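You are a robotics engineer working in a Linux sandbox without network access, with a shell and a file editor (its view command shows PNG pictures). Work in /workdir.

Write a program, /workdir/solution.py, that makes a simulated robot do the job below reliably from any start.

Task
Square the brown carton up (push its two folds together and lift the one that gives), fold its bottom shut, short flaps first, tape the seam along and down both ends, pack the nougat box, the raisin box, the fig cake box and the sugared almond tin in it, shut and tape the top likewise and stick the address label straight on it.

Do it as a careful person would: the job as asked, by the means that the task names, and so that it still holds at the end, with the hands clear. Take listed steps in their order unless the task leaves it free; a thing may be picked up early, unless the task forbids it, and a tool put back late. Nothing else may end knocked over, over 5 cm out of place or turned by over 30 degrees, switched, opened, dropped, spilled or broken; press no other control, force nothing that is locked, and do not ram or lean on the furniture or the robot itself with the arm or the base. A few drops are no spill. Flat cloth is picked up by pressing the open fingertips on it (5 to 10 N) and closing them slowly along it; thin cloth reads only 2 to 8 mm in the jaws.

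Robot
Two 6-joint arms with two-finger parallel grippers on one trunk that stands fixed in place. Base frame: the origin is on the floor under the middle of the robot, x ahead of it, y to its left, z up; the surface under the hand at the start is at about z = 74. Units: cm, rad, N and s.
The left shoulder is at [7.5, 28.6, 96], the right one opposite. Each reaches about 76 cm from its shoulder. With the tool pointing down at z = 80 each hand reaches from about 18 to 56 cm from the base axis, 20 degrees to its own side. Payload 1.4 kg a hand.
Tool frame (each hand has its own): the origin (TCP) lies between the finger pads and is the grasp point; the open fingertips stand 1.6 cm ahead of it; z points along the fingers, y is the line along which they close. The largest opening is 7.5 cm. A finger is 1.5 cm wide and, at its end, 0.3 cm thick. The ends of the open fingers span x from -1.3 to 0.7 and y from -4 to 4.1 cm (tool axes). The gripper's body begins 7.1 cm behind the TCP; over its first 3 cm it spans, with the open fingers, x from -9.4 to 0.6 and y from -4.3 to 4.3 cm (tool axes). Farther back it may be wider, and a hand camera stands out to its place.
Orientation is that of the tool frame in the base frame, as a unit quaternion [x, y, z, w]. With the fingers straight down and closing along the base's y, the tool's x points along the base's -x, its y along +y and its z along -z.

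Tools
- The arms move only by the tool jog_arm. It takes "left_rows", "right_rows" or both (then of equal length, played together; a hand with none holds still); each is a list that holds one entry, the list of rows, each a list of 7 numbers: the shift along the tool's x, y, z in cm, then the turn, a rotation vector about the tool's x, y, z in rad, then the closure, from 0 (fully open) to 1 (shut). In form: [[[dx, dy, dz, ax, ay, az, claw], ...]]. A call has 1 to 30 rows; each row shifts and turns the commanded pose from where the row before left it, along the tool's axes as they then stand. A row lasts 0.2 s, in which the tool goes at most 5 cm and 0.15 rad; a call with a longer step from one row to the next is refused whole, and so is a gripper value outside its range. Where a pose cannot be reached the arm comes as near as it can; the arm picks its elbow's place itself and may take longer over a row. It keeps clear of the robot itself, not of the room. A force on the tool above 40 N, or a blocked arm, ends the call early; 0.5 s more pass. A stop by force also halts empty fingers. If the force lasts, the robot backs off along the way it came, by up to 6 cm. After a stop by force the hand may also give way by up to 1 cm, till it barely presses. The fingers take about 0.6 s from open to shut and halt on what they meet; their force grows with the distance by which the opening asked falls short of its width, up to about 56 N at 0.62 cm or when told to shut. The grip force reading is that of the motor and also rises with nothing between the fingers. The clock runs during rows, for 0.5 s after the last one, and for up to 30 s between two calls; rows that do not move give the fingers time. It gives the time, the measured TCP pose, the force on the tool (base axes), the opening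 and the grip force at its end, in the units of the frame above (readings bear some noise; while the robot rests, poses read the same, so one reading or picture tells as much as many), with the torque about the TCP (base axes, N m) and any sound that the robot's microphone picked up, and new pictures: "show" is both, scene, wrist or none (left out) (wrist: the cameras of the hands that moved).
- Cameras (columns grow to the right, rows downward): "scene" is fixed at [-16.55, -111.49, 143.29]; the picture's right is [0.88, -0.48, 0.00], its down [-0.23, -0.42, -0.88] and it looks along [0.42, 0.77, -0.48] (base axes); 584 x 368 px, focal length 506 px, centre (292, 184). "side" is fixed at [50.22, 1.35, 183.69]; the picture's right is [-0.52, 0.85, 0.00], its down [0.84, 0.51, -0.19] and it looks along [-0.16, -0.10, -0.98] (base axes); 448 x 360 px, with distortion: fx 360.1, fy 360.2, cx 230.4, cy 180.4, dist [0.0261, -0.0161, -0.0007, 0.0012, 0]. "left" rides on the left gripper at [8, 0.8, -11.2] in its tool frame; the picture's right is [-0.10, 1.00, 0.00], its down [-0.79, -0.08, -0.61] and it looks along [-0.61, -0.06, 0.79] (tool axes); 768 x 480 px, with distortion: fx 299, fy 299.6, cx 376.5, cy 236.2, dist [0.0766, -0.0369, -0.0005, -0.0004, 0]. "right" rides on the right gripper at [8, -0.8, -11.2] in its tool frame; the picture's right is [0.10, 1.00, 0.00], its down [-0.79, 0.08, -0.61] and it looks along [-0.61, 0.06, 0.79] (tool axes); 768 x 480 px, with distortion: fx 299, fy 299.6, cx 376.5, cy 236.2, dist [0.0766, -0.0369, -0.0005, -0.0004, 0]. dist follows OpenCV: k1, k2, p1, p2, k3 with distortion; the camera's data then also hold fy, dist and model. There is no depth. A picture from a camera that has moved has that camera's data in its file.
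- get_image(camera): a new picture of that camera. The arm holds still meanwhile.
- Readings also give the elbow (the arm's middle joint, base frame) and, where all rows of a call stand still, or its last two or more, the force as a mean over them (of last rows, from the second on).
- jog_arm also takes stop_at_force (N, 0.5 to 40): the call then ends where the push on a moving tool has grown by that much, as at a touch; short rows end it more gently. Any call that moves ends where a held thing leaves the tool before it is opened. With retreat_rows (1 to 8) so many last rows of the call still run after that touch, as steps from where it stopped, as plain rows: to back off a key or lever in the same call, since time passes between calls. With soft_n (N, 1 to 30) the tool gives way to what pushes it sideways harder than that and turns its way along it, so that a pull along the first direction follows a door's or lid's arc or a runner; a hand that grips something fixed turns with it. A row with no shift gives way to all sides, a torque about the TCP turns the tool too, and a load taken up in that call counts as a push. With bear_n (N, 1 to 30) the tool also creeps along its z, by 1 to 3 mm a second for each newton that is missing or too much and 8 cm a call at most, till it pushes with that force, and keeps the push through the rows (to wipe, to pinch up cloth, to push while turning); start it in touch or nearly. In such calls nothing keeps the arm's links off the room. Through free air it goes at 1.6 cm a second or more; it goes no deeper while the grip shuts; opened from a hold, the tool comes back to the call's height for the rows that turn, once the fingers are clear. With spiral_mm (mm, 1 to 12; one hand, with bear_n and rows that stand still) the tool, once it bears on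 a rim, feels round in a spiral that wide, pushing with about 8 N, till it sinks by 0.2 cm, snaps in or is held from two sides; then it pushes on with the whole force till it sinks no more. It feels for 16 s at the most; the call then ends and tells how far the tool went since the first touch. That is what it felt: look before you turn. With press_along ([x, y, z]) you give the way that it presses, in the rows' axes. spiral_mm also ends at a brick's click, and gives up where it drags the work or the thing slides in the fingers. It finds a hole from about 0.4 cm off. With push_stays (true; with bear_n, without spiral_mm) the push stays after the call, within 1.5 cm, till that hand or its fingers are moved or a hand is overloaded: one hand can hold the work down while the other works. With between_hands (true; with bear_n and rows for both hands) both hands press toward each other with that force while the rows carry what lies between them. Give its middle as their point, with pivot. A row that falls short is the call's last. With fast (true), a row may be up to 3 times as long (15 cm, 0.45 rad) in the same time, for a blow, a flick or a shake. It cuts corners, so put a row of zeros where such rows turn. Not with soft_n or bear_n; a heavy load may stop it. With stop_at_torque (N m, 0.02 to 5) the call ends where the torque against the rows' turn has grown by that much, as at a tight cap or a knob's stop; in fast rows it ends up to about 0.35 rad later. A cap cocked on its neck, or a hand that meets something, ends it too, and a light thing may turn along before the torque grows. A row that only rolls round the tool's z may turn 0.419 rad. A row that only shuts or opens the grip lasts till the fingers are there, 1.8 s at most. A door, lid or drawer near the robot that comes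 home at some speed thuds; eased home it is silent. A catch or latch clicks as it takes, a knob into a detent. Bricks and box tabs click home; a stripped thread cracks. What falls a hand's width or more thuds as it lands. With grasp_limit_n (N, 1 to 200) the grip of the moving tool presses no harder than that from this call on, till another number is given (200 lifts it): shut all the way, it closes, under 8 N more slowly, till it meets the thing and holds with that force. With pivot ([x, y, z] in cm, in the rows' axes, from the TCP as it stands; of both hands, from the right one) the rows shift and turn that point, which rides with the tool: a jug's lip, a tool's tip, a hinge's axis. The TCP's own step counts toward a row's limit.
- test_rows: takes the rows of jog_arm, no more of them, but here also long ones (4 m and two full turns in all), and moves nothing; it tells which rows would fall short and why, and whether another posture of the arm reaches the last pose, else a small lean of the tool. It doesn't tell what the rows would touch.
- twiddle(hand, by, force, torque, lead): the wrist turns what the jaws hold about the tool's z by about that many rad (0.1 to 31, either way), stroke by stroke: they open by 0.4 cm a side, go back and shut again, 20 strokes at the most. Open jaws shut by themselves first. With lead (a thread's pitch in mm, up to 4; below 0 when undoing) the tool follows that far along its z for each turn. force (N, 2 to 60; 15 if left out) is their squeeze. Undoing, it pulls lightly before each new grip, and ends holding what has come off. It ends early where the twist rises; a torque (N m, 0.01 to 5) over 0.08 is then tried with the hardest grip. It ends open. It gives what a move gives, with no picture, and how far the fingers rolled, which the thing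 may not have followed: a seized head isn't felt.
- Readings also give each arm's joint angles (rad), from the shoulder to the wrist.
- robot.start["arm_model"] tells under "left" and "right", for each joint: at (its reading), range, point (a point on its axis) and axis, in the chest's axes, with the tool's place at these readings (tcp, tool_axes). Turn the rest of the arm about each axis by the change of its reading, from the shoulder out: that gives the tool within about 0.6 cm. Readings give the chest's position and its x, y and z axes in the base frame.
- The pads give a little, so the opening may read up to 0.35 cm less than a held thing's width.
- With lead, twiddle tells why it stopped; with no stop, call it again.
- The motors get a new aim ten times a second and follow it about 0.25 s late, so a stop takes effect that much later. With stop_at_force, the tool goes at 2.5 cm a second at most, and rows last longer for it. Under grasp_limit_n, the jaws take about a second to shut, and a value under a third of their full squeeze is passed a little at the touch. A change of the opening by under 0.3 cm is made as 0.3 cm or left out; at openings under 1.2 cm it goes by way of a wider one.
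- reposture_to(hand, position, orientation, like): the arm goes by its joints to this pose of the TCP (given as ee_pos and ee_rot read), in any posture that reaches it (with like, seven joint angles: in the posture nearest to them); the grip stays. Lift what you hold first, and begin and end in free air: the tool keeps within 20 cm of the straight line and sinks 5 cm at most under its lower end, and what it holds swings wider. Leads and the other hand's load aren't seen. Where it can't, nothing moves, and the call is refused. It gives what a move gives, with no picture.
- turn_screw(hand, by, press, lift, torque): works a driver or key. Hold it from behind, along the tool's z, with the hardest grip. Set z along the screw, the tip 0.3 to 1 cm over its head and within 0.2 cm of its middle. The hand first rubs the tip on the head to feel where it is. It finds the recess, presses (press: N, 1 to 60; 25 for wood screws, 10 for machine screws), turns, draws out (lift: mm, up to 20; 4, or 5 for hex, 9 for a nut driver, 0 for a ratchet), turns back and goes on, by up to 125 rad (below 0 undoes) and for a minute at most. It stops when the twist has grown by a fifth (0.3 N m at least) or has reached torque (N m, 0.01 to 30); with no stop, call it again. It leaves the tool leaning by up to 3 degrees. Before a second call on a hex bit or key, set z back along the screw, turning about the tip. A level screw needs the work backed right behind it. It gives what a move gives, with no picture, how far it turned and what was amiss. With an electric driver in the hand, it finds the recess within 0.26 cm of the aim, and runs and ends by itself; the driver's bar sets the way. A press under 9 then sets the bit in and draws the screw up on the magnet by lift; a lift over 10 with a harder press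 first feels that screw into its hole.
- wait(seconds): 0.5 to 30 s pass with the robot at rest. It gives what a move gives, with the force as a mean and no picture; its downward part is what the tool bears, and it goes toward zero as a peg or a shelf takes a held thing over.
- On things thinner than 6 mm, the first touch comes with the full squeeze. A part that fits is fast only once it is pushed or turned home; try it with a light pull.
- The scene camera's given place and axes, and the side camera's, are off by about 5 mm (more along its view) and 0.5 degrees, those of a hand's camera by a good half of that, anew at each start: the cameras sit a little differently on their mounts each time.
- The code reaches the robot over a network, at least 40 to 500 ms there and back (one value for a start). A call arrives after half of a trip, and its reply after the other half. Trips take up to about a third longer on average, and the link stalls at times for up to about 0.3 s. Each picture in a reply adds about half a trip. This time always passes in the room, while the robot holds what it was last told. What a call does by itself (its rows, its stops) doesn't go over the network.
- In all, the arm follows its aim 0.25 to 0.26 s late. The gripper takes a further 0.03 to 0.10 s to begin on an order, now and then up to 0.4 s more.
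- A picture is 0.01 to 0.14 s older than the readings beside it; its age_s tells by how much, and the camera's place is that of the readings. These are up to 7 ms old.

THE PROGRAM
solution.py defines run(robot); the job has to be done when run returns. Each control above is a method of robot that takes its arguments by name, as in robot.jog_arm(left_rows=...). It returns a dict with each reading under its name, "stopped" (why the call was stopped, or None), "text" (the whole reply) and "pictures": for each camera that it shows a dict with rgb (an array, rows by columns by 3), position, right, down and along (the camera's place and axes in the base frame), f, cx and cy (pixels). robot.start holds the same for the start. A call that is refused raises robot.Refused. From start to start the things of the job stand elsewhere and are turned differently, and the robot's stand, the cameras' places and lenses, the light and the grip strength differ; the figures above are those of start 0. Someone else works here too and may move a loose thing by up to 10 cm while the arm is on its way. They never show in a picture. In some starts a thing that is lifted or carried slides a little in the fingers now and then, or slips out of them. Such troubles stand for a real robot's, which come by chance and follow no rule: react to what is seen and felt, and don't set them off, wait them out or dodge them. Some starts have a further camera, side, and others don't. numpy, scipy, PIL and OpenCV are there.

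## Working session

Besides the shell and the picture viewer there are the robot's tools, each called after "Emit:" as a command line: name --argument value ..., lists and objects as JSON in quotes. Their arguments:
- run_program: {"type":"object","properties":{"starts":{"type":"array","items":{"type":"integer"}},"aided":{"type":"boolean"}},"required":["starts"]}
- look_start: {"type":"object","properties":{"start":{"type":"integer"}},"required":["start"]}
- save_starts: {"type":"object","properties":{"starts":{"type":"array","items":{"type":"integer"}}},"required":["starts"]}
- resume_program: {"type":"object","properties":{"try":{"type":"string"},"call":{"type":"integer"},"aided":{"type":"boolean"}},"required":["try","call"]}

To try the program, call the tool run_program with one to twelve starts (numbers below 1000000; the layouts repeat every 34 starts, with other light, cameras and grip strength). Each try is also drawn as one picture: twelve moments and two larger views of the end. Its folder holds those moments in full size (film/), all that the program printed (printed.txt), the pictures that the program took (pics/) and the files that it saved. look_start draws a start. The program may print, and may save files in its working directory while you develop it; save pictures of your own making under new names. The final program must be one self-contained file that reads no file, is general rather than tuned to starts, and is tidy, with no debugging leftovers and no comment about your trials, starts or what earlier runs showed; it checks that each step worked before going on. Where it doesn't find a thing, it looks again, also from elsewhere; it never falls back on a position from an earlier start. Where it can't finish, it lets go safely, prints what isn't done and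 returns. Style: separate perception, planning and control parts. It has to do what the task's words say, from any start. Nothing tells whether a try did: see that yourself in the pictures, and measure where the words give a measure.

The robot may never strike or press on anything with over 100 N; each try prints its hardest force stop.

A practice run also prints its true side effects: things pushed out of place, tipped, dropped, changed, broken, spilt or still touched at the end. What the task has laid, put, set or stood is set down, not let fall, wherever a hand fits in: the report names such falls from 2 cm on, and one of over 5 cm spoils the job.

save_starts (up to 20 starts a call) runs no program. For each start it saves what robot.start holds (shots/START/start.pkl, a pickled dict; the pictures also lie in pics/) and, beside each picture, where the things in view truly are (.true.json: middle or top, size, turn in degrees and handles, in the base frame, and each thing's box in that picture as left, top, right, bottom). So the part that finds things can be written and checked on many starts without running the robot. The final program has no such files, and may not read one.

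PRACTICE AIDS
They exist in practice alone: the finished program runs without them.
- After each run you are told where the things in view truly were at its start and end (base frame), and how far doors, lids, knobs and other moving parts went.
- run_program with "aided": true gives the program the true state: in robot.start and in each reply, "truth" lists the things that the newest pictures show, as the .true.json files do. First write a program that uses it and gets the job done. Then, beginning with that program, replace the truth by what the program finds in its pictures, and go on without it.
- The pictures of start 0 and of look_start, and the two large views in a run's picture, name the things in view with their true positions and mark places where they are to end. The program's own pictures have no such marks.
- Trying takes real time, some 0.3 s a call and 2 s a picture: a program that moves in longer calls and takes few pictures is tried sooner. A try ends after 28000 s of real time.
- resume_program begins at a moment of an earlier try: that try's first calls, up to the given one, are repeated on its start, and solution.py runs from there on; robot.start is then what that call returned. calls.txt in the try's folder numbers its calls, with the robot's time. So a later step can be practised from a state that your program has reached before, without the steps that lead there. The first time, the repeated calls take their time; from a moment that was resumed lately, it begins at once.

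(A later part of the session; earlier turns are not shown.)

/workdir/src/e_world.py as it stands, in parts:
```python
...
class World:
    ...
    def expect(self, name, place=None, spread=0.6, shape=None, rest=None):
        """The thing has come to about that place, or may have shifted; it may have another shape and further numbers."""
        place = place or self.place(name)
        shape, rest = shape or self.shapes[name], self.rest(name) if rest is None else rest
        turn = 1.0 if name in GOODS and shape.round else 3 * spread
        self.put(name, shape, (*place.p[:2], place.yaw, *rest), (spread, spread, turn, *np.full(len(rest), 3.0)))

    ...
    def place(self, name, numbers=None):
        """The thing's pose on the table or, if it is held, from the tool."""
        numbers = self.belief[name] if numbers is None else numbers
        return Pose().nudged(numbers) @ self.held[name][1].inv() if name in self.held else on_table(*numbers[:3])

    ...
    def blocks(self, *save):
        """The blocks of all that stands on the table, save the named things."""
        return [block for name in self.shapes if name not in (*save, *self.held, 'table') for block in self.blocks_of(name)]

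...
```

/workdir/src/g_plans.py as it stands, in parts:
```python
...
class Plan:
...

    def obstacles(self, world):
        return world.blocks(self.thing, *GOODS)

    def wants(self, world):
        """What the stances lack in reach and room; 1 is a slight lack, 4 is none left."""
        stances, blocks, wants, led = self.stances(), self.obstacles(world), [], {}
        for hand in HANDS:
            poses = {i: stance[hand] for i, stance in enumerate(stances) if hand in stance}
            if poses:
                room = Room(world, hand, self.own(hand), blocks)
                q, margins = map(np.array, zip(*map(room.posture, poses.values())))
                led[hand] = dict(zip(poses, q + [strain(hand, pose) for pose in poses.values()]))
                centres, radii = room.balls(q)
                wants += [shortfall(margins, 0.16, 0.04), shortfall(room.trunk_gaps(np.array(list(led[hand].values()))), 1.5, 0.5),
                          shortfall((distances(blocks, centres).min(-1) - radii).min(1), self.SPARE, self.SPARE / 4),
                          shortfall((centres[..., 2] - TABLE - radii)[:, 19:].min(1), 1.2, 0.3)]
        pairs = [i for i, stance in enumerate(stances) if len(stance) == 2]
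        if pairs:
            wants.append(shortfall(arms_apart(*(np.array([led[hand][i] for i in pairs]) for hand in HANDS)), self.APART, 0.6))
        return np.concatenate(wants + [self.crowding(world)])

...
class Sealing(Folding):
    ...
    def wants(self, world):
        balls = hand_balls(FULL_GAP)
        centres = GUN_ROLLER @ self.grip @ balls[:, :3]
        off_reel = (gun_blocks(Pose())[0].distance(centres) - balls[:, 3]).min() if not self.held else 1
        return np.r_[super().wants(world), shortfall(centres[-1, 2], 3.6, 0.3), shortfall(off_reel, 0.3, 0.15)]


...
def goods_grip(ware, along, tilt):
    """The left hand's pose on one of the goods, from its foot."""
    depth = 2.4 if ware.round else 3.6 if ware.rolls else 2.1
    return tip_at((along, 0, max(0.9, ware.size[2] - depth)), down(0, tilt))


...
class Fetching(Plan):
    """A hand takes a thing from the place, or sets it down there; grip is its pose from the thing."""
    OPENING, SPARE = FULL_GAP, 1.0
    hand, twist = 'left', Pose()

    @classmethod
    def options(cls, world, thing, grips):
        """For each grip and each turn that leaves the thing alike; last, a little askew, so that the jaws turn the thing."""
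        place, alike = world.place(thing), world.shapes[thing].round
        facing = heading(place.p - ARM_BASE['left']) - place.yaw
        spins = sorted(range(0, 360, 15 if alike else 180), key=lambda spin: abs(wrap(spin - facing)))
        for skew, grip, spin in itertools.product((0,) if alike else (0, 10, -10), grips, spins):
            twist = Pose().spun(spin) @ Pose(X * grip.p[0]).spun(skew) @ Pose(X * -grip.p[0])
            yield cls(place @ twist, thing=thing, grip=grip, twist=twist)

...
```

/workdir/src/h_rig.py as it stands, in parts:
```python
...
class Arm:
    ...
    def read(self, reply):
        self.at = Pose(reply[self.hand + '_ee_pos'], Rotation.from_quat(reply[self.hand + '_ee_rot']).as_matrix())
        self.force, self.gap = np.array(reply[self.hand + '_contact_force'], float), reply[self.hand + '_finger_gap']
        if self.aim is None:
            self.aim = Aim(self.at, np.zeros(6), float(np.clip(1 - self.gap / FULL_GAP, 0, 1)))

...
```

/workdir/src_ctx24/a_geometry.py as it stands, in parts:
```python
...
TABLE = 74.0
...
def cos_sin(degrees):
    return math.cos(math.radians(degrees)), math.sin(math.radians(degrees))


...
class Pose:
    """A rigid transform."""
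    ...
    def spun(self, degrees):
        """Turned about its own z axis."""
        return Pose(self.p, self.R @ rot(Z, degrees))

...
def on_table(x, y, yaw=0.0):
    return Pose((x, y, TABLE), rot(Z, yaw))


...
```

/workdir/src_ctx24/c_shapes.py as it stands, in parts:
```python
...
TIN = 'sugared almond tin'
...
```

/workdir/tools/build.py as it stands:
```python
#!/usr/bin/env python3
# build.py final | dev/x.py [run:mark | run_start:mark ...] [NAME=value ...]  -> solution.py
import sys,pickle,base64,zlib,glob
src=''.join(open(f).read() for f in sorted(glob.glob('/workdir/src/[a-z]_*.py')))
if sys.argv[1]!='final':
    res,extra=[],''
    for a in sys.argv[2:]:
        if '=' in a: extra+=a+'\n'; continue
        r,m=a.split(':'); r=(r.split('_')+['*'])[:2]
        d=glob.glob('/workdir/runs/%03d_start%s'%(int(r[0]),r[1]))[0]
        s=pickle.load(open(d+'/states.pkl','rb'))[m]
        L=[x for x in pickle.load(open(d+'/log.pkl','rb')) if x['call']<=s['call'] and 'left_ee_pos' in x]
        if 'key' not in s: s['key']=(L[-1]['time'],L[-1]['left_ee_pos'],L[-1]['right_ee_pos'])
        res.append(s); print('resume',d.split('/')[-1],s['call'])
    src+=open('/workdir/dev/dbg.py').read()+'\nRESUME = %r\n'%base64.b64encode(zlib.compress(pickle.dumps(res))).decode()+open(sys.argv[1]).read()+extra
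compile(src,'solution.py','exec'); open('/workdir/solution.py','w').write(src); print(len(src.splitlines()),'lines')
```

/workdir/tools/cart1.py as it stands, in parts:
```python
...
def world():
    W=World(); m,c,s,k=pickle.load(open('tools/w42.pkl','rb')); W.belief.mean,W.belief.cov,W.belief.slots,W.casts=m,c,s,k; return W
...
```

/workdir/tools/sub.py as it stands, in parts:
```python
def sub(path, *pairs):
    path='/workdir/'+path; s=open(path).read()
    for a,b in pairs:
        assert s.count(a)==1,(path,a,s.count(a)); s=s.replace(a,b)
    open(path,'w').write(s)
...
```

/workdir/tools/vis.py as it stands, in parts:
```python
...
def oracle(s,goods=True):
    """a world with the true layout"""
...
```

```bash
cd /workdir && grep -n "take\|park\|TROUBLE\|RETRY" runs/123_start32/trace.txt | head -20; cat > /tmp/t32.py <<'EOF'
exec(open('/workdir/tools/vis.py').read())
o=oracle(32); o.floor=TABLE
o.expect('fig cake box',on_table(40,46,0)); o.expect(TIN,on_table(48,40,0))
name='nougat box'
res=[]
for skew in (0,10,-10,15,-15,20,-20):
  for along in (0,-1.5,1.5,-3,3):
    for tilt in (0,15,-15,30,45,60):
      for spin in (0,180):
        grip=goods_grip(o.shapes[name],cos_sin(tilt)[1]+along,tilt)
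        twist = Pose().spun(spin) @ Pose(X * grip.p[0]).spun(skew) @ Pose(X * -grip.p[0])
        f=Fetching(o.place(name)@twist,thing=name,grip=grip,twist=twist)
        a=f.wants(o).max(); f.obstacles=lambda w:w.blocks(name); b=f.wants(o).max()
        res.append((round(a,1),round(b,1),skew,along,tilt,spin))
print(sorted(res)[:14]); print(sorted(res,key=lambda r:r[1])[:14])
print([r for r in sorted(res) if abs(r[2])<=10 and abs(r[3])<2][:5])
EOF
python3 /tmp/t32.py
```

```text
17:#72 TROUBLE the fingers do not get down beside the nougat box take:2569 take_goods:2604 park:2634 TRUE [48.7 -17.2 74.6] z-axis -1/-0 sh 88 T[0 nan nan 0] B[0 0 -0 0]
18:#72 RETRY after None
58:#388 TROUBLE the carton has left its place fold_longs:2557 insist:2207 run:3068 TRUE [45.7 -15 86.4] yaw -5 sh -0 up[87 52 87 52] low[nan -0 -0 2]
59:#388 RETRY after None
64:#426 TROUBLE a long flap does not give bend_long:2511 turn_and_bend:2549 fold_longs:2553 TRUE [46.2 -16.6 86.7] yaw -10 sh -0 up[89 51 89 72] low[0 1 -0 11]
65:#426 RETRY after None
79:#549 TROUBLE the tape does not run lay_seam:2756 lay_far_half:2763 tape:2719 TRUE [38.6 -13.1 86.4] yaw -5 sh -1 up[90 90 90 90] low[nan 1 nan nan]
80:#549 RETRY after None
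91:#603 TROUBLE the roller has left the seam lay_seam:2755 lay_near_half:2769 tape:2720 TRUE [29.4 -13.2 86.1] z-axis 3/-49 sh 0 T[0 nan -0 1] B[90 90 90 90]
92:#603 RETRY after None
101:#637 TROUBLE the left hand cannot reach its place seek:2159 insist:2212 run:3068 
[(np.float64(2.4), np.float64(1.0), -20, 3, -15, 0), (np.float64(2.9), np.float64(0.0), -20, 3, 0, 0), (np.float64(3.6), np.float64(3.4), -15, 3, -15, 0), (np.float64(4.5), np.float64(0.3), -15, 3, 0, 0), (np.float64(4.7), np.float64(0.0), -20, 1.5, -15, 0), (np.float64(5.8), np.float64(5.8), -10, 3, -15, 0), (np.float64(6.0), np.float64(1.9), -10, 3, 0, 0), (np.float64(6.0), np.float64(5.6), -20, 1.5, 30, 180), (np.float64(6.1), np.float64(2.9), -20, -1.5, -15, 0), (np.float64(6.1), np.float64(2.9), -20, 0, 30, 180), (np.float64(6.1), np.float64(3.4), -20, 1.5, 45, 180), (np.float64(6.2), np.float64(1.5), -15, 1.5, -15, 0), (np.float64(6.3), np.float64(2.2), -20, 0, 45, 180), (np.float64(6.7), np.float64(3.0), -20, 0, 0, 0)]
[(np.float64(4.7), np.float64(0.0), -20, 1.5, -15, 0), (np.float64(2.9), np.float64(0.0), -20, 3, 0, 0), (np.float64(4.5), np.float64(0.3), -15, 3, 0, 0), (np.float64(2.4), np.float64(1.0), -20, 3, -15, 0), (np.float64(6.2), np.float64(1.5), -15, 1.5, -15, 0), (np.float64(7.0), np.float64(1.5), -20, 0, -15, 0), (np.float64(6.0), np.float64(1.9), -10, 3, 0, 0), (np.float64(6.3), np.float64(2.2), -20, 0, 45, 180), (np.float64(6.1), np.float64(2.9), -20, 0, 30, 180), (np.float64(6.1), np.float64(2.9), -20, -1.5, -15, 0), (np.float64(7.7), np.float64(2.9), -20, 1.5, 0, 0), (np.float64(7.8), np.float64(3.0), -15, 0, -15, 0), (np.float64(6.7), np.float64(3.0), -20, 0, 0, 0), (np.float64(3.6), np.float64(3.4), -15, 3, -15, 0)]
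[(np.float64(7.2), np.float64(7.2), -10, -1.5, 45, 0), (np.float64(7.2), np.float64(7.2), 0, -1.5, 45, 0), (np.float64(7.2), np.float64(7.2), 0, 0, 45, 0), (np.float64(7.2), np.float64(7.2), 0, 1.5, 45, 0), (np.float64(7.2), np.float64(7.2), 10, 0, 45, 0)]
```

```bash
cd /workdir && cat tools/takes.py | head -30; python3 tools/takes.py 123_32 123_87 2>&1 | head -30; sed -n 10,26p runs/123_start32/trace.txt | cut -c1-220
```

```text
# takes.py RUN...: each grasp of a ware: where the jaws truly stood relative to it (by the believed hand), the error and the gap
exec(open('/workdir/tools/vis.py').read())
np.set_printoptions(precision=1)
for a in sys.argv[1:]:
    d=rundir(*a.split('_')); L=log_of(d); last={}
    for i,r in enumerate(L):
        for t in r.get('truth') or []:
            if t['name'] in GOODS: last[t['name']]=(t,r['call'])
        if r['name']=='jog_arm' and r['where'].startswith('take:') and 'take_goods' in r['where']:
            h='left' if 'left_rows' in r['args'] else 'right'
            ln=int(r['where'].split()[0][5:]); prev=L[i-1]['where'].split()[0]
            t=tool_of(r,h); t=t.nudged(hand_slope(h,t)@r['flaws'][h])
            if 'grasp_limit_n' in r['args'] or r['stopped']:
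                j=i-1
                while L[j-1]['where'].split()[0]==L[i-1]['where'].split()[0]: j-=1
                t=tool_of(L[j],h); t=t.nudged(hand_slope(h,t)@r['flaws'][h])
                n=min(before,key=lambda n:norm(np.array(before[n][0]['centre'][:2])-t.p[:2])); T=before[n][0]; P=on_table(*T['centre'][:2],T['yaw'])
                rel=P.inv()@t; tip=rel@TIP; y=rel.R[:,1]
                print(a,r['call'],n[:3],'tip',tip,'yaw %.0f'%wrap(heading(y)-90,180),'roll %.0f'%np.degrees(np.arcsin(y[2])),'tilt %.0f'%np.degrees(np.arccos(-rel.R[2,2])),'e',L[j]['err'][h],'n%d'%(i-j),'F',np.round(L[i-1][h+'_contact_force'][2]),'gap %.1f'%r[h+'_finger_gap'],'at',P.p[:2],'BAD' if L[j]['err'][h][2]<-1 else '')
        if r['where'].startswith('approach'): before=dict(last)
123_32 35 fig tip [ 0.4 -0.4  0.8] yaw -0 roll -0 tilt 0 e [-0.1 -0.   0. ] n1 F 1.0 gap 4.8 at [42.2 11.1] 
123_32 54 sug tip [-0.3 -0.2  3.4] yaw -86 roll 0 tilt 15 e [-0.  0.  0.] n1 F 0.0 gap 5.0 at [52.6  7.6] 
123_32 94 nou tip [-0.8 -0.1  0.8] yaw -15 roll -0 tilt 15 e [ 0. -0.  0.] n1 F 3.0 gap 5.0 at [54.7 22.4] 
123_87 32 fig tip [ 0.4 -0.1  0.9] yaw -0 roll -0 tilt 1 e [-0. -0. -0.] n1 F 1.0 gap 4.9 at [32.4 -1.9] 
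123_87 51 nou tip [0.3 0.4 0.8] yaw -0 roll -0 tilt 30 e [-0.   0.   0.1] n1 F 1.0 gap 5.1 at [46.5  7. ] 
123_87 68 rai tip [0.4 0.4 1.6] yaw 0 roll 1 tilt 1 e [ 0.1 -0.  -0.1] n1 F 0.0 gap 4.9 at [32.6 10.9] 
123_87 87 sug tip [ 0.2 -0.1  3.3] yaw -11 roll 0 tilt 15 e [-0.  -0.   0.1] n1 F 0.0 gap 4.9 at [ 34.3 -15.2] 
123_87 576 nou tip [0.8 0.3 0.9] yaw 15 roll 0 tilt 13 e [0.1 0.  0. ] n1 F 0.0 gap 5.7 at [39.  16.6] 
123_87 577 nou tip [0.7 0.2 0.8] yaw 16 roll -0 tilt 14 e [0.2 0.2 0.1] n1 F 2.0 gap 3.8 at [39.  16.6] 
123_87 610 nou tip [1.1 1.2 2.9] yaw 15 roll 0 tilt 14 e [0.1 0.  0.2] n2 F 0.0 gap 0.0 at [39.1 16.4] 
123_87 632 nou tip [1.3 1.4 3. ] yaw 15 roll 0 tilt 13 e [-0.  -0.   0.1] n1 F 0.0 gap 0.1 at [39.1 16.4] 
123_87 662 nou tip [0.8 1.  3. ] yaw 15 roll 0 tilt 13 e [0.1 0.  0.1] n1 F 0.0 gap 0.0 at [39.1 16.4] 
#22 find raisin box [44.6 29.7 -58.9] TRUE [44.5 29.1 75.8] y121.0 t0 5s
#22 find sugared almond tin [52.9 7.9 -0 ] TRUE [52.6 7.6 76.9] y176.0 t0 2s
#22 == mark 1 sim 41 real 217
#22 >> clear the work area
#26 see fig cake box lss [42.2 11.5 -47.4] -> [42.1 11.7 -47.2] 36 0.89 TRUE [42.2 11.1 75.5] y133.0 t0 0s
#46 see sugared almond tin lss [53 7.9 -0 ] -> [52.9 8.1 0 ] 22 0.67 TRUE [52.6 7.6 76.9] y176.0 t0 0s
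#67 see nougat box lss [55.2 22.7 -81.7] -> [54.6 23 -81.8] 40 0.80 TRUE [54.7 22.4 75.2] y-82.0 t0 0s
#72 TROUBLE the fingers do not get down beside the nougat box take:2569 take_goods:2604 park:2634 TRUE [48.7 -17.2 74.6] z-axis -1/-0 sh 88 T[0 nan nan 0] B[0 0 -0 0]
#72 RETRY after None
#81 see carton lrss [48.7 -17 -1.1] -> [48.7 -17.2 -1.2] 187 0.81 TRUE [48.7 -17.2 74.6] z-axis -1/0 sh 88 T[nan 0 -0 nan] B[0 0 -0 0] 0s
#85 see nougat box lss [54.6 22.9 -81.8] -> [54.6 22.9 -81.9] 38 0.78 TRUE [54.7 22.4 75.2] y-82.0 t0 0s
#102 == mark 2 sim 210 real 392
#102 >> square the carton up
#108 see carton lrss [48.7 -17.2 -1.3] -> [48.7 -17.2 -1 ] 114 0.79 TRUE [48.7 -17.2 74.6] z-axis -1/1 sh 88 T[nan 0 -0 nan] B[0 nan -0 0] 0s
#122 see carton lrss [51 -7.2 -6.1] -> [51.7 -8 -4.9] 119 0.81 TRUE [51.7 -8.2 74.6] z-axis -4/0 sh 88 T[nan 0 -0 nan] B[0 0 -0 -0] 0s
#129 see carton lrss [51.7 -8 -4.9] -> [51.7 -8.1 -4.8] 143 0.82 TRUE [51.7 -8.2 74.7] z-axis -4/0 sh 88 T[0 0 -0 nan] B[0 0 -0 -0] 0s
#189 see carton lrss [51.7 -8.1 -4.8 70 ] -> [52.4 -7.9 -5.9 71.8] 119 0.74 TRUE [52.5 -7.6 76.8] z-axis -6/-0 sh 72 T[nan 0 -0 nan] B[0 -0 1 -0] 0s
```

```bash
cd /workdir && cat > /tmp/e8.py <<'EOF'
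exec(open('/workdir/tools/sub.py').read())
sub('src/g_plans.py',
 ("(0,) if alike else (0, 10, -10), grips", "(0,) if alike else (0, 9, -9, 15, -15), grips"),
 ("yield cls(place @ twist, thing=thing, grip=grip, twist=twist)", "yield cls(place @ twist, thing=thing, grip=grip, twist=twist, skew=skew)"),
 ("    hand, twist = 'left', Pose()\n", "    hand, twist, skew = 'left', Pose(), 0\n"),
 ("""    def obstacles(self, world):
        return world.blocks(self.thing) + [Block""", """    def wants(self, world):
        return np.r_[super().wants(world), (self.skew / 9) ** 2]

    def obstacles(self, world):
        return world.blocks(self.thing) + [Block"""),
)
EOF
python3 /tmp/e8.py; (timeout 250 python3 tools/dry.py "[32]" > /tmp/o32.txt 2>&1 &); timeout 250 python3 tools/dry.py "[19]"; sleep 15; cat /tmp/o32.txt
```

```text
19 sim 1194 calls 486 pics 223 cpu 73 fig(31,32) nou(36,23) rai(47,30) sug(30,13) slidelr1.0 bring bring | 
32 sim 1178 calls 476 pics 220 cpu 58 fig(39,45) sug(48,43) nou(37,21)!3 slidelr1.0 bring bring | take nou lack:6; take391 l thing:-0.4; crack177 l trunk:-0.5
```

```bash
cd /workdir && cat dev/dbg.py | cut -c1-240; python3 tools/build.py dev/x_job.py STOP=None PATIENCE=30
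```

```text
# ---- development only
import json, pickle, time, base64, zlib, re, sys, traceback
np.set_printoptions(precision=1, suppress=True, linewidth=200)
NOW = [0]
LOG, TRUTH, STATES, CALLS, T0 = [], {}, {}, [0], time.time()
TRACE = open('trace.txt', 'w')
def tidy(s): return re.sub(r'(?<=\d)\.(?=[ \]])', '', re.sub(r'\[ +', '[', re.sub(' +', ' ', s)))
def say(*a, loud=False):
    s = tidy('#%d ' % CALLS[0] + ' '.join('%.2f' % v if isinstance(v, float) else str(v) for v in a))
    TRACE.write(s + '\n'); TRACE.flush()
    if loud: print(s)
def _truths(reply):
    for t in reply.get('truth') or []:
        TRUTH[t['name'].replace('brown carton ', '').replace('brown carton', 'front wall')] = dict(t, call=CALLS[0])
def _where():
    f, o = sys._getframe(2), []
    while f and len(o) < 3:
        if not isinstance(f.f_locals.get('self'), Rig) and f.f_code.co_name[0] not in '<_': o.append('%s:%d' % (f.f_code.co_name, f.f_lineno))
        f = f.f_back
    return ' '.join(o)
_call = Rig.call
def _dcall(self, name, **args):
    r = _call(self, name, **args); CALLS[0] += 1; _truths(r); NOW[0] = r.get('time', NOW[0])
    LOG.append(dict({k: v for k, v in r.items() if k not in ('pictures', 'text')}, call=CALLS[0], name=name, args=args, where=_where(), real=time.time() - T0,
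                    err={h: a.error for h, a in self.arms.items()}, flaws={h: self.world.belief[h].copy() for h in HANDS}))
    for k, v in r.items():
        if 'out of reach' in k: say('!!', k[:5], str(v)[:110], _where(), loud=True)
    if r.get('stopped'): say('!!', r['stopped'][:110], _where(), loud=True)
    if r.get('heard'): say('heard', r['heard'])
    for c, p in (r.get('pictures') or {}).items():
        cv2.imwrite('c%03d_%s.png' % (CALLS[0], c), p['rgb'][:, :, ::-1])
        json.dump({k: np.asarray(v).tolist() for k, v in p.items() if k != 'rgb'}, open('c%03d_%s.json' % (CALLS[0], c), 'w'))
    return r
Rig.call = _dcall
_jog = Rig.jog
def _djog(self, *a):
    try: _jog(self, *a)
    finally: LOG[-1]['err'] = {h: a.error for h, a in self.arms.items()}
Rig.jog = _djog
_init = Rig.__init__
def _dinit(self, robot, world):
    if robot.start['time'] < 0.5: return _init(self, robot, world)
    self.robot, self.world, self.heard, self.arms = robot, world, '', {hand: Arm(hand) for hand in HANDS}
Rig.__init__ = _dinit
def true_state():
    """middle pose (z toward the top), shear, top flaps, bottom flaps of the newest truth; None if too few parts"""
    T = {k: v for k, v in TRUTH.items() if v['call'] >= CALLS[0] - 3}
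    th = next((T[k]['now'] for k in ('left wall', 'right wall') if k in T), None)
    if th is None: return None
    cs = cos_sin; d = vec(-cs(th)[0], cs(th)[1], 0); n = vec(cs(th)[1], cs(th)[0], 0); a, b = [], []
    for w, (c, out) in {'front': (vec(0, -7.5, 0), -Y), 'back': (vec(0, -7.5, 0) + 15 * d, Y), 'left': (vec(11, -7.5, 0) + 7.5 * d, n), 'right': (vec(-11, -7.5, 0) + 7.5 * d, -n)}.items():
        if w + ' wall' in T: a.append(c); b.append(T[w + ' wall']['centre'])
        for end, sg in (('bottom', -1), ('top', 1)):
            t = T.get('%s %s flap' % (w, end))
            if t: co, si = cs(t['now']); a.append(c + Z * sg * ((4.8 if w in ('front', 'back') else 4.4) + 3.75 * co) - out * 3.75 * si); b.append(t['centre'])
    if len(a) < 4: return None
    a, b = np.array(a), np.array(b, float); R = Rotation.align_vectors(b - b.mean(0), a - a.mean(0))[0].as_matrix(); K = Pose(b.mean(0) - R @ a.mean(0), R)
    fl = lambda end: np.array([T.get('%s %s flap' % (w, end), {}).get('now', np.nan) for w in ('left', 'back', 'right', 'front')])
    return K @ Pose((-7.5 * cs(th)[0], -7.5 + 7.5 * cs(th)[1], 0)), 90 - th, fl('top'), fl('bottom')
def true_text(name='carton'):
    if name != 'carton':
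        t = TRUTH.get({'gun': 'red tape gun', 'feeder': 'address label', 'label': 'address label'}.get(name, name))
        return '' if not t or t['call'] < CALLS[0] - 14 else 'TRUE %s y%s t%s' % (np.array(t['centre']), t.get('yaw'), t.get('tilt'))
    st = true_state()
    if not st: return ''
    M, sh, top, bot = st; up = M.R[2, 2]
    if abs(up) > 0.9: return 'TRUE %s yaw %.0f sh %.0f up%s low%s' % (M.p, M.yaw, sh * np.sign(up), *[f.round() for f in ((top, bot) if up > 0 else (bot[[0, 3, 2, 1]], top[[0, 3, 2, 1]]))])
    return 'TRUE %s z-axis %.0f/%.0f sh %.0f T%s B%s' % (M.p, heading(M.R[:, 2]), math.degrees(math.asin(up)), sh, top.round(), bot.round())
#FLAT
def _flat(v):
    if isinstance(v, partial): return ('PARTIAL', _flat(v.func), _flat(list(v.args)), _flat(v.keywords))
    if callable(v) and hasattr(v, '__qualname__'): return ('NAME', v.__qualname__)
    if type(v).__name__ in globals() and hasattr(v, '__dict__'): return ('OBJ', type(v).__name__, _flat({k: x for k, x in vars(v).items() if k not in ('robot', 'rig', 'world', 'eyes', 'last', 'skills')}))
    if isinstance(v, dict): return {k: _flat(x) for k, x in v.items()}
    if isinstance(v, list): return [_flat(x) for x in v]
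    if v is BOX or v is DRUM: return ('NAME', 'BOX' if v is BOX else 'DRUM')
    if isinstance(v, tuple): return ('TUPLE', [_flat(x) for x in v])
    return v
def _unflat(v):
    if isinstance(v, tuple) and v and isinstance(v[0], str):
        if v[0] == 'PARTIAL' and v[1] == ('NAME', 'goods_blocks'): return GOODS[v[2][0]]
        if v[0] == 'PARTIAL': return partial(_unflat(v[1]), *_unflat(v[2]), **_unflat(v[3]))
        if v[0] == 'NAME': return eval(v[1], globals())
        if v[0] == 'TUPLE': return tuple(_unflat(v[1]))
        if v[0] == 'OBJ': o = object.__new__(globals()[v[1]]); vars(o).update(_unflat(v[2])); return o
    if isinstance(v, dict): return {k: _unflat(x) for k, x in v.items()}
    if isinstance(v, list): return [_unflat(x) for x in v]
    return v
#FLAT
def _parts(job): return (job.world, job.rig, *job.skills)
def mark(job, name):
    STATES[name] = dict(call=CALLS[0], name=name, parts=[_flat(o)[2] for o in _parts(job)], truth=dict(TRUTH),
                        key=(NOW[0], job.rig.arms['left'].at.p, job.rig.arms['right'].at.p))
    pickle.dump(STATES, open('states.pkl', 'wb')); pickle.dump(LOG, open('log.pkl', 'wb'))
    say('== mark', name, 'sim %.0f real %.0f' % (next((r['time'] for r in LOG[::-1] if 'time' in r), 0), time.time() - T0))
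def restore(job):
    st = job.rig.robot.start
    if st['time'] < 0.5: return None
    s = min(pickle.loads(zlib.decompress(base64.b64decode(RESUME))), key=lambda s: abs(s['key'][0] - st['time']) + norm(np.array(s['key'][1]) - st['left_ee_pos']) + norm(np.array(s['key'][2]) - st['right_ee_pos']))
    for o, part in zip(_parts(job), s['parts']): vars(o).update(_unflat(part))
    for skill in job.skills: skill.schedule = job.skills[0].schedule
    job.rig.take(job.rig.robot.start); CALLS[0] = s['call']; NOW[0] = st['time']; TRUTH.update(s['truth'])
    return s['name']
_find, _update = World.find, World.update
def _dfind(self, views, name, *a, **k):
    t = time.time(); ok = _find(self, views, name, *a, **k)
    say('find', name, self.belief[name] if ok else 'NONE', true_text(name), '%.0fs' % (time.time() - t)); return ok
def _dupdate(self, views, name, guesses=()):
    t = time.time(); before = self.belief[name].copy()
    pickle.dump(_flat([self, name, list(guesses), [(v.name, getattr(v, 'tool', None), v.arms, v.cast, v.call) for v in views]]), open('fit%03d.pkl' % CALLS[0], 'wb'))
    fit = _update(self, views, name, guesses)
    say('see', name, ''.join(v.name[0] for v in views), before, '->', *((self.belief[name], '%.0f %.2f' % fit.support(name)) if fit else ('NONE',)), true_text(name),
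        *['%s %s %.0f %.2f' % (n, self.belief[n] * (1, 1, 1, 57, 57, 57), *fit.support(n)) for n in self.held if fit and n in fit.numbers], '%.0fs' % (time.time() - t))
    return fit
World.find, World.update = _dfind, _dupdate
_view = Rig.view
def _dview(self, *a):
    v = _view(self, *a); v.call = CALLS[0]; return v
Rig.view = _dview
_colour = World.colour
def _dcolour(self, views, paint, points):
    c = _colour(self, views, paint, points); say('colour', paint, c); return c
World.colour = _dcolour
_check = check
def check(condition, trouble):
    if not condition: say('TROUBLE', trouble, _where(), true_text(), loud=True)
    _check(condition, trouble)
3090 lines
```

```bash
cd /workdir && nohup nice -n 19 python3 tools/dry.py "list(range(0,34))" > /tmp/dry_all.txt 2>&1 &
sleep 1; echo started
```

```text
started
```

Emit:
run_program --starts '[200,201,202,203,204,205,206,207,208,209,210,211]'

```text
start 200: the program ran to its end; ended at 1511 s after 991 calls; force stops 0; side effects: none; picture: runs/124_start200/film.png
truly, at the start (base frame, cm): brown carton middle [42.6, -20.8, 74.2], turned -80.0 degrees; nougat box middle [49.7, 14.6, 75.2], turned -106.0 degrees; brown carton inside top [38.4, -21.6, 81.8], turned -80.0 degrees; raisin box middle [37.2, 9.9, 75.8], turned 25.0 degrees; fig cake box middle [41.5, -0.7, 75.5], turned 54.0 degrees; sugared almond tin middle [51.7, -1.4, 76.9], turned -90.0 degrees; address label middle [65.7, 6.1, 81.5], turned -101.0 degrees; brown carton front bottom flap middle [34.1, -22.3, 74.2], turned to 0.0 degrees (shut 90.0, open 0.0); brown carton left bottom flap middle [33.8, -18.8, 74.8], turned to 0.0 degrees (shut 90.0, open 0.0); brown carton left wall middle [41.9, -17.3, 74.8],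 turned to 2.0 degrees (shut 90.0, open 0.0); brown carton back bottom flap middle [36.8, -37.1, 75.1], turned to 0.0 degrees (shut 90.0, open 0.0); brown carton back wall middle [45.2, -35.5, 75.1], turned to 178.0 degrees (shut 90.0, open 0.0); brown carton right bottom flap middle [37.8, -40.5, 74.4], turned to -0.0 degrees (shut 90.0, open 0.0); brown carton left top flap middle [50.0, -15.9, 74.8], turned to 0.0 degrees (shut 90.0, open 0.0); brown carton right wall middle [45.9, -39.0, 74.4], turned to 2.0 degrees (shut 90.0, open 0.0); brown carton front top flap middle [51.1, -19.3, 74.2], turned to 0.0 degrees (shut 90.0, open 0.0)
truly, at the end (base frame, cm): brown carton middle [55.9, -5.4, 79.0], turned -2.0 degrees; address label middle [55.9, -9.9, 84.1], turned -92.0 degrees; brown carton left top flap middle [48.2, -12.8, 83.4], turned to 89.8 degrees (shut 90.0, open 0.0); brown carton left wall middle [44.4, -12.7, 79.0], turned to 89.6 degrees (shut 90.0, open 0.0); brown carton back top flap middle [55.5, -17.0, 83.8], turned to 90.1 degrees (shut 90.0, open 0.0); brown carton back wall middle [55.3, -20.8, 79.0], turned to 90.4 degrees (shut 90.0, open 0.0); red tape gun middle [56.6, -54.5, 76.9], turned 15.0 degrees; brown carton front top flap middle [55.7, -9.3, 83.8], turned to 90.1 degrees (shut 90.0, open 0.0)
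truly, parts that move: brown carton front bottom flap turns from 90 (shut) to 0 (open) degrees: 0 at the start, -5.2 to 90.3 on the way, 90 at the end; brown carton left bottom flap turns from 90 (shut) to 0 (open) degrees: 0 at the start, -0.4 to 131.5 on the way, 89.7 at the end; brown carton left wall turns from 90 (shut) to 0 (open) degrees: 2 at the start, 2 to 135 on the way, 89.6 at the end; brown carton back bottom flap turns from 90 (shut) to 0 (open) degrees: 0 at the start, -6 to 90.3 on the way, 90 at the end; brown carton back wall turns from 90 (shut) to 0 (open) degrees: 178 at the start, 45 to 178 on the way, 90.4 at the end; brown carton right bottom flap turns from 90 (shut) to 0 (open) degrees: -0 at the start, -1.2 to 132.6 on the way, 89.7 at the end; brown carton left top flap turns from 90 (shut) to 0 (open) degrees: 0 at the start, -0.9 to 109 on the way, 89.8 at the end; brown carton right wall turns from 90 (shut) to 0 (open) degrees: 2 at the start, 2 to 92.4 on the way, 89.6 at the end
Done.

start 201: the program ran to its end; ended at 1332 s after 820 calls; force stops 0; side effects: pc almonds is still touched; pc carton back top is still touched; picture: runs/124_start201/film.png
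truly, at the start (base frame, cm): brown carton middle [36.1, -16.3, 74.2], turned -66.0 degrees; nougat box middle [37.6, 13.5, 75.2], turned 9.0 degrees; brown carton inside top [32.2, -18.0, 81.8], turned -66.0 degrees; raisin box middle [27.0, 29.3, 75.8], turned -93.0 degrees; fig cake box middle [29.2, 3.9, 75.5], turned -94.0 degrees; sugared almond tin middle [45.8, 2.3, 76.9], turned 46.0 degrees; address label middle [54.0, 16.4, 81.5], turned -114.0 degrees; brown carton left bottom flap middle [27.1, -16.4, 74.8], turned to 0.0 degrees (shut 90.0, open 0.0); brown carton left wall middle [34.7, -13.1, 74.8], turned to 2.0 degrees (shut 90.0, open 0.0); brown carton front bottom flap middle [28.2, -19.8, 74.2], turned to 0.0 degrees (shut 90.0, open 0.0); brown carton left top flap middle [42.2, -9.7, 74.8], turned to 0.0 degrees (shut 90.0, open 0.0); brown carton front top flap middle [44.0, -12.7, 74.2], turned to 0.0 degrees (shut 90.0, open 0.0); brown carton back bottom flap middle [34.3, -33.5, 75.1], turned to 0.0 degrees (shut 90.0, open 0.0); brown carton back wall middle [42.2, -29.9, 75.1], turned to 178.0 degrees (shut 90.0, open 0.0); label feeder middle [56.4, 15.3, 77.7], turned -114.0 degrees; brown carton right bottom flap middle [36.1, -36.5, 74.4], turned to -0.0 degrees (shut 90.0, open 0.0)
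truly, at the end (base frame, cm): brown carton middle [33.7, 2.2, 79.2], turned 54.0 degrees; nougat box middle [41.8, -7.5, 75.9], turned 55.0 degrees; raisin box middle [41.5, 2.8, 76.7], turned 54.0 degrees; fig cake box middle [35.9, -5.1, 76.3], turned 54.0 degrees; sugared almond tin middle [46.7, 0.4, 88.7], turned -33.0 degrees; address label middle [54.0, 16.4, 81.5], turned -114.0 degrees; brown carton back top flap middle [46.8, -6.8, 87.6], turned to -6.3 degrees (shut 90.0, open 0.0); brown carton right top flap middle [46.6, 6.9, 87.4], turned to 0.2 degrees (shut 90.0, open 0.0); brown carton back wall middle [46.3, -6.4, 79.0], turned to 91.3 degrees (shut 90.0, open 0.0); brown carton front top flap middle [33.7, 2.2, 87.9], turned to -0.6 degrees (shut 90.0, open 0.0); brown carton right wall middle [46.5, 7.0, 79.1], turned to 88.7 degrees (shut 90.0, open 0.0); brown carton right bottom flap middle [44.3, 3.9, 74.7], turned to 89.7 degrees (shut 90.0, open 0.0); brown carton back bottom flap middle [43.2, -4.2, 74.2], turned to 90.0 degrees (shut 90.0, open 0.0); brown carton left top flap middle [33.6, -11.2, 87.3], turned to 0.8 degrees (shut 90.0, open 0.0); brown carton front bottom flap middle [36.7, 0.1, 74.4], turned to 90.0 degrees (shut 90.0, open 0.0); brown carton left wall middle [33.5, -11.2, 79.1], turned to 88.7 degrees (shut 90.0, open 0.0)
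truly, parts that move: brown carton left bottom flap turns from 90 (shut) to 0 (open) degrees: 0 at the start, -1.3 to 136.5 on the way, 89.8 at the end; brown carton left wall turns from 90 (shut) to 0 (open) degrees: 2 at the start, 2 to 91.5 on the way, 88.7 at the end; brown carton front bottom flap turns from 90 (shut) to 0 (open) degrees: 0 at the start, -6.2 to 90.3 on the way, 90 at the end; brown carton left top flap turns from 90 (shut) to 0 (open) degrees: 0 at the start, 0 to 1.1 on the way, 0.8 at the end; brown carton front top flap turns from 90 (shut) to 0 (open) degrees: 0 at the start, -6.7 to 4.5 on the way, -0.6 at the end; brown carton back bottom flap turns from 90 (shut) to 0 (open) degrees: 0 at the start, -6.3 to 90.3 on the way, 90 at the end; brown carton back wall turns from 90 (shut) to 0 (open) degrees: 178 at the start, 45 to 178 on the way, 91.3 at the end; brown carton right bottom flap turns from 90 (shut) to 0 (open) degrees: -0 at the start, -1.4 to 123 on the way, 89.7 at the end
#74 !! stopped in row 7 (left hand): the held thing left the tool; the commanded pose is now the measured one take:2583 take_goods:2612 park:2642
#74 TROUBLE stopped in row 7 (left hand): the held thing left the tool; the commanded pose is now the measured one take:2583 take_goods:2612 park:2642 
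#78 !! left row 1 (row 1: joint 4 at its end (1 is at the shoulder); short by 1.9 cm and 0.087 rad) seek:2167 insist:2220 clear:2650
#78 TROUBLE a hand fell short of its goal seek:2167 insist:2220 clear:2650 
#197 TROUBLE the flat carton has not opened raise_wall:2377 square:2336 insist:2215 
#738 TROUBLE something is in the way lower:2590 pack:2670 insist:2215 
#755 TROUBLE something is in the way lower:2590 pack:2670 insist:2215 
#771 TROUBLE something is in the way lower:2590 pack:2670 insist:2215 
#787 TROUBLE something is in the way lower:2590 pack:2670 insist:2215 
#803 TROUBLE something is in the way lower:2590 pack:2670 insist:2215 
#820 TROUBLE something is in the way lower:2590 pack:2670 insist:2215 
#820 END 17 pack the sugared almond tin Trouble('something is in the way') insist:2215 pack:2670 lower:2590 check:3049 check:1856

start 202: the program ran to its end; ended at 176 s after 102 calls; force stops 0; side effects: none; picture: runs/124_start202/film.png
truly, at the start (base frame, cm): brown carton middle [48.8, -9.7, 74.2], turned -91.0 degrees; nougat box middle [54.7, 22.4, 75.2], turned -82.0 degrees; brown carton inside top [44.6, -9.7, 81.8], turned -91.0 degrees; raisin box middle [44.5, 29.1, 75.8], turned 121.0 degrees; fig cake box middle [42.2, 11.1, 75.5], turned 133.0 degrees; sugared almond tin middle [52.6, 7.6, 76.9], turned 176.0 degrees; address label middle [64.0, 25.8, 81.5], turned -99.0 degrees; brown carton front bottom flap middle [40.2, -9.6, 74.2], turned to 0.0 degrees (shut 90.0, open 0.0); brown carton left bottom flap middle [40.6, -6.1, 74.8], turned to 0.0 degrees (shut 90.0, open 0.0); brown carton back bottom flap middle [40.0, -24.6, 75.1], turned to 0.0 degrees (shut 90.0, open 0.0); brown carton left wall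 middle [48.8, -6.2, 74.8], turned to 2.0 degrees (shut 90.0, open 0.0); brown carton right bottom flap middle [40.3, -28.1, 74.4], turned to -0.0 degrees (shut 90.0, open 0.0); brown carton back wall middle [48.6, -24.7, 75.1], turned to 178.0 degrees (shut 90.0, open 0.0); brown carton right wall middle [48.6, -28.3, 74.4], turned to 2.0 degrees (shut 90.0, open 0.0); brown carton left top flap middle [57.1, -6.3, 74.8], turned to 0.0 degrees (shut 90.0, open 0.0); brown carton front top flap middle [57.4, -9.9, 74.2], turned to 0.0 degrees (shut 90.0, open 0.0)
truly, at the end (base frame, cm): brown carton middle [48.8, -9.7, 74.2], turned -91.0 degrees; nougat box middle [54.7, 22.4, 75.2], turned -82.0 degrees; brown carton inside top [44.6, -9.7, 81.8], turned -91.0 degrees; raisin box middle [44.5, 29.1, 75.8], turned 121.0 degrees; fig cake box middle [39.2, 43.6, 75.5], turned -90.0 degrees; sugared almond tin middle [48.1, 40.3, 76.9], turned 174.0 degrees; address label middle [64.0, 25.8, 81.5], turned -99.0 degrees; brown carton right bottom flap middle [40.3, -28.1, 74.4], turned to -0.0 degrees (shut 90.0, open 0.0); brown carton back bottom flap middle [40.0, -24.6, 75.1], turned to 0.0 degrees (shut 90.0, open 0.0); brown carton right wall middle [48.6, -28.3, 74.4], turned to 2.0 degrees (shut 90.0, open 0.0); brown carton back wall middle [48.6, -24.7, 75.1], turned to 178.0 degrees (shut 90.0, open 0.0); red tape gun middle [55.2, -44.8, 76.9], turned 7.0 degrees; brown carton front bottom flap middle [40.2, -9.6, 74.2], turned to 0.0 degrees (shut 90.0, open 0.0); brown carton right top flap middle [56.8, -28.4, 74.4], turned to -0.0 degrees (shut 90.0, open 0.0); brown carton back top flap middle [57.2, -24.8, 75.1], turned to 0.0 degrees (shut 90.0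, open 0.0); brown carton left bottom flap middle [40.6, -6.1, 74.8], turned to 0.0 degrees (shut 90.0, open 0.0)
truly, parts that move: brown carton front bottom flap turns from 90 (shut) to 0 (open) degrees: 0 at the start, 0 to 0 on the way, 0 at the end; brown carton left bottom flap turns from 90 (shut) to 0 (open) degrees: 0 at the start, 0 to 0 on the way, 0 at the end; brown carton back bottom flap turns from 90 (shut) to 0 (open) degrees: 0 at the start, 0 to 0 on the way, 0 at the end; brown carton left wall turns from 90 (shut) to 0 (open) degrees: 2 at the start, 2 to 2 on the way, 2 at the end; brown carton right bottom flap turns from 90 (shut) to 0 (open) degrees: -0 at the start, -0 to -0 on the way, -0 at the end; brown carton back wall turns from 90 (shut) to 0 (open) degrees: 178 at the start, 178 to 178 on the way, 178 at the end; brown carton right wall turns from 90 (shut) to 0 (open) degrees: 2 at the start, 2 to 2 on the way, 2 at the end; brown carton left top flap turns from 90 (shut) to 0 (open) degrees: 0 at the start, 0 to 0 on the way, 0 at the end
#69 TROUBLE the fingers do not get down beside the nougat box take:2577 take_goods:2612 park:2642 
#78 TROUBLE the left hand cannot reach its place approach:2272 take:2574 take_goods:2612 
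#84 TROUBLE the left hand cannot reach its place approach:2272 take:2574 take_goods:2612 
#90 TROUBLE the left hand cannot reach its place approach:2272 take:2574 take_goods:2612 
#96 TROUBLE the left hand cannot reach its place approach:2272 take:2574 take_goods:2612 
#102 TROUBLE the left hand cannot reach its place approach:2272 take:2574 take_goods:2612 
#102 END 1 clear the work area Trouble('the left hand cannot reach its place') take:2574 approach:2272 travel:2084 check:3049 check:1856

start 203: the program ran to its end; ended at 1672 s after 1007 calls; force stops 0; side effects: none; picture: runs/124_start203/film.png
truly, at the start (base frame, cm): brown carton middle [40.1, -9.5, 74.2], turned -61.0 degrees; nougat box middle [60.1, 26.2, 75.2], turned 6.0 degrees; brown carton inside top [36.5, -11.5, 81.8], turned -61.0 degrees; raisin box middle [38.1, 35.2, 75.8], turned -101.0 degrees; fig cake box middle [42.7, 23.8, 75.5], turned -13.0 degrees; sugared almond tin middle [43.1, 13.2, 76.9], turned 59.0 degrees; address label middle [56.8, 14.8, 81.5], turned -101.0 degrees; brown carton left bottom flap middle [31.2, -10.4, 74.8], turned to 0.0 degrees (shut 90.0, open 0.0); brown carton front bottom flap middle [32.6, -13.7, 74.2], turned to 0.0 degrees (shut 90.0, open 0.0); brown carton left wall middle [38.4, -6.4, 74.8], turned to 2.0 degrees (shut 90.0, open 0.0); label feeder middle [59.3, 14.3, 77.7], turned -101.0 degrees; brown carton back bottom flap middle [39.9, -26.8, 75.1], turned to 0.0 degrees (shut 90.0, open 0.0); brown carton left top flap middle [45.6, -2.4, 74.8], turned to 0.0 degrees (shut 90.0, open 0.0); brown carton front top flap middle [47.7, -5.3, 74.2], turned to 0.0 degrees (shut 90.0, open 0.0); brown carton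 back wall middle [47.4, -22.6, 75.1], turned to 178.0 degrees (shut 90.0, open 0.0); brown carton right bottom flap middle [41.9, -29.7, 74.4], turned to -0.0 degrees (shut 90.0, open 0.0)
truly, at the end (base frame, cm): brown carton middle [55.7, -4.6, 79.0], turned -1.0 degrees; address label middle [55.3, -8.9, 84.0], turned -91.0 degrees; red tape gun middle [45.7, -44.8, 76.9], turned 28.0 degrees; brown carton left top flap middle [48.2, -12.1, 83.4], turned to 89.8 degrees (shut 90.0, open 0.0); brown carton left wall middle [44.4, -12.0, 79.0], turned to 89.9 degrees (shut 90.0, open 0.0); brown carton back top flap middle [55.5, -16.1, 83.8], turned to 90.1 degrees (shut 90.0, open 0.0); brown carton back wall middle [55.4, -20.0, 79.0], turned to 90.1 degrees (shut 90.0, open 0.0); label feeder middle [59.3, 14.3, 77.7], turned -101.0 degrees
truly, parts that move: brown carton left bottom flap turns from 90 (shut) to 0 (open) degrees: 0 at the start, -0.1 to 138.3 on the way, 89.7 at the end; brown carton front bottom flap turns from 90 (shut) to 0 (open) degrees: 0 at the start, -4.8 to 90.3 on the way, 90 at the end; brown carton left wall turns from 90 (shut) to 0 (open) degrees: 2 at the start, 2 to 92.1 on the way, 89.9 at the end; brown carton back bottom flap turns from 90 (shut) to 0 (open) degrees: 0 at the start, -7.4 to 90.3 on the way, 90 at the end; brown carton left top flap turns from 90 (shut) to 0 (open) degrees: 0 at the start, -0.2 to 108 on the way, 89.8 at the end; brown carton front top flap turns from 90 (shut) to 0 (open) degrees: 0 at the start, -11 to 90.3 on the way, 90.2 at the end; brown carton back wall turns from 90 (shut) to 0 (open) degrees: 178 at the start, 45 to 178 on the way, 90.1 at the end; brown carton right bottom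 flap turns from 90 (shut) to 0 (open) degrees: -0 at the start, -1.3 to 121 on the way, 89.7 at the end
#251 !! right row 1 (row 1: the arm can't take that pose from this posture; short by 0.0 cm and 0.052 rad) leave_long:2525 tuck:2546 insist:2215
#482 TROUBLE the nougat box is not squarely between the fingers take:2580 take_goods:2612 park:2642 
#507 !! stopped in row 4 (left hand): the held thing left the tool; the commanded pose is now the measured one take:2583 take_goods:2612 park:2642
#507 TROUBLE stopped in row 4 (left hand): the held thing left the tool; the commanded pose is now the measured one take:2583 take_goods:2612 park:2642 
#511 !! left row 1 (row 1: the arm can't take that pose from this posture; short by 1.2 cm and 0.017 rad) seek:2167 insist:2220 run:3083
#511 TROUBLE a hand fell short of its goal seek:2167 insist:2220 run:3083 
Done.

start 204: the program ran to its end; ended at 1457 s after 922 calls; force stops 0; side effects: none; picture: runs/124_start204/film.png
truly, at the start (base frame, cm): brown carton middle [39.7, -14.5, 74.2], turned -90.0 degrees; nougat box middle [41.9, 23.6, 75.2], turned 100.0 degrees; brown carton inside top [35.5, -14.5, 81.8], turned -90.0 degrees; raisin box middle [25.4, 20.5, 75.8], turned 149.0 degrees; fig cake box middle [28.2, 6.5, 75.5], turned -4.0 degrees; sugared almond tin middle [41.0, 0.7, 76.9], turned 12.0 degrees; address label middle [50.2, 13.0, 81.5], turned -90.0 degrees; brown carton left bottom flap middle [31.5, -11.0, 74.8], turned to 0.0 degrees (shut 90.0, open 0.0); brown carton front bottom flap middle [31.1, -14.5, 74.2], turned to 0.0 degrees (shut 90.0, open 0.0); brown carton left wall middle [39.7, -11.0, 74.8], turned to 2.0 degrees (shut 90.0, open 0.0); brown carton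 back bottom flap middle [31.1, -29.5, 75.1], turned to 0.0 degrees (shut 90.0, open 0.0); brown carton back wall middle [39.7, -29.5, 75.1], turned to 178.0 degrees (shut 90.0, open 0.0); brown carton left top flap middle [47.9, -11.0, 74.8], turned to 0.0 degrees (shut 90.0, open 0.0); brown carton front top flap middle [48.3, -14.5, 74.2], turned to 0.0 degrees (shut 90.0, open 0.0); brown carton right bottom flap middle [31.4, -33.0, 74.4], turned to -0.0 degrees (shut 90.0, open 0.0); brown carton right wall middle [39.7, -33.0, 74.4], turned to 2.0 degrees (shut 90.0, open 0.0)
truly, at the end (base frame, cm): brown carton middle [52.0, -2.9, 79.0], turned 0.0 degrees; address label middle [51.9, -7.5, 84.0], turned -90.0 degrees; red tape gun middle [41.5, -53.6, 76.9], turned 10.0 degrees; brown carton left top flap middle [44.6, -10.6, 83.4], turned to 89.8 degrees (shut 90.0, open 0.0); brown carton left wall middle [40.8, -10.6, 79.0], turned to 89.6 degrees (shut 90.0, open 0.0); brown carton back top flap middle [52.1, -14.5, 83.8], turned to 90.1 degrees (shut 90.0, open 0.0); brown carton back wall middle [52.1, -18.3, 79.0], turned to 90.4 degrees (shut 90.0, open 0.0); label feeder middle [52.8, 13.0, 77.7], turned -90.0 degrees; brown carton front top flap middle [52.0, -6.8, 83.8], turned to 90.2 degrees (shut 90.0, open 0.0)
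truly, parts that move: brown carton left bottom flap turns from 90 (shut) to 0 (open) degrees: 0 at the start, -0.5 to 137.6 on the way, 89.7 at the end; brown carton front bottom flap turns from 90 (shut) to 0 (open) degrees: 0 at the start, -5.3 to 90.3 on the way, 90 at the end; brown carton left wall turns from 90 (shut) to 0 (open) degrees: 2 at the start, 2 to 135 on the way, 89.6 at the end; brown carton back bottom flap turns from 90 (shut) to 0 (open) degrees: 0 at the start, -3.1 to 90.3 on the way, 90 at the end; brown carton back wall turns from 90 (shut) to 0 (open) degrees: 178 at the start, 45 to 178 on the way, 90.4 at the end; brown carton left top flap turns from 90 (shut) to 0 (open) degrees: 0 at the start, -1 to 107.3 on the way, 89.8 at the end; brown carton front top flap turns from 90 (shut) to 0 (open) degrees: 0 at the start, -10.6 to 90.3 on the way, 90.2 at the end; brown carton right bottom flap turns from 90 (shut) to 0 (open) degrees: -0 at the start, -0.3 to 119.4 on the way, 89.7 at the end
Done.

start 205: the program ran to its end; ended at 1631 s after 987 calls; force stops 0; side effects: none; picture: runs/124_start205/film.png
truly, at the start (base frame, cm): brown carton middle [41.6, -12.6, 74.2], turned 13.0 degrees; nougat box middle [44.6, 18.9, 75.2], turned -85.0 degrees; brown carton inside top [42.5, -16.7, 81.8], turned 13.0 degrees; raisin box middle [32.8, 20.9, 75.8], turned 148.0 degrees; fig cake box middle [33.5, 9.4, 75.5], turned 171.0 degrees; sugared almond tin middle [42.4, 34.7, 76.9], turned 53.0 degrees; address label middle [55.7, 14.3, 81.5], turned -101.0 degrees; brown carton left wall middle [38.1, -13.3, 74.8], turned to 2.0 degrees (shut 90.0, open 0.0); brown carton left bottom flap middle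 [40.0, -21.4, 74.8], turned to 0.0 degrees (shut 90.0, open 0.0); brown carton front bottom flap middle [43.5, -21.0, 74.2], turned to 0.0 degrees (shut 90.0, open 0.0); brown carton left top flap middle [36.3, -5.3, 74.8], turned to 0.0 degrees (shut 90.0, open 0.0); brown carton front top flap middle [39.7, -4.1, 74.2], turned to 0.0 degrees (shut 90.0, open 0.0); brown carton back wall middle [56.2, -9.2, 75.1], turned to 178.0 degrees (shut 90.0, open 0.0); brown carton back bottom flap middle [58.1, -17.7, 75.1], turned to 0.0 degrees (shut 90.0, open 0.0); brown carton back top flap middle [54.3, -0.8, 75.1], turned to 0.0 degrees (shut 90.0, open 0.0); label feeder middle [58.2, 13.8, 77.7], turned -101.0 degrees
truly, at the end (base frame, cm): brown carton middle [56.1, -5.3, 79.0], turned -2.0 degrees; address label middle [55.7, -9.7, 84.1], turned -92.0 degrees; red tape gun middle [46.5, -51.5, 76.9], turned -3.0 degrees; brown carton left top flap middle [48.6, -12.8, 83.4], turned to 89.7 degrees (shut 90.0, open 0.0); brown carton left wall middle [44.7, -12.7, 79.0], turned to 89.5 degrees (shut 90.0, open 0.0); brown carton back top flap middle [55.9, -16.8, 83.8], turned to 90.1 degrees (shut 90.0, open 0.0); brown carton back wall middle [55.8, -20.7, 79.0], turned to 90.5 degrees (shut 90.0, open 0.0); label feeder middle [58.2, 13.8, 77.7], turned -101.0 degrees; brown carton front top flap middle [56.0, -9.1, 83.8], turned to 89.9 degrees (shut 90.0, open 0.0)
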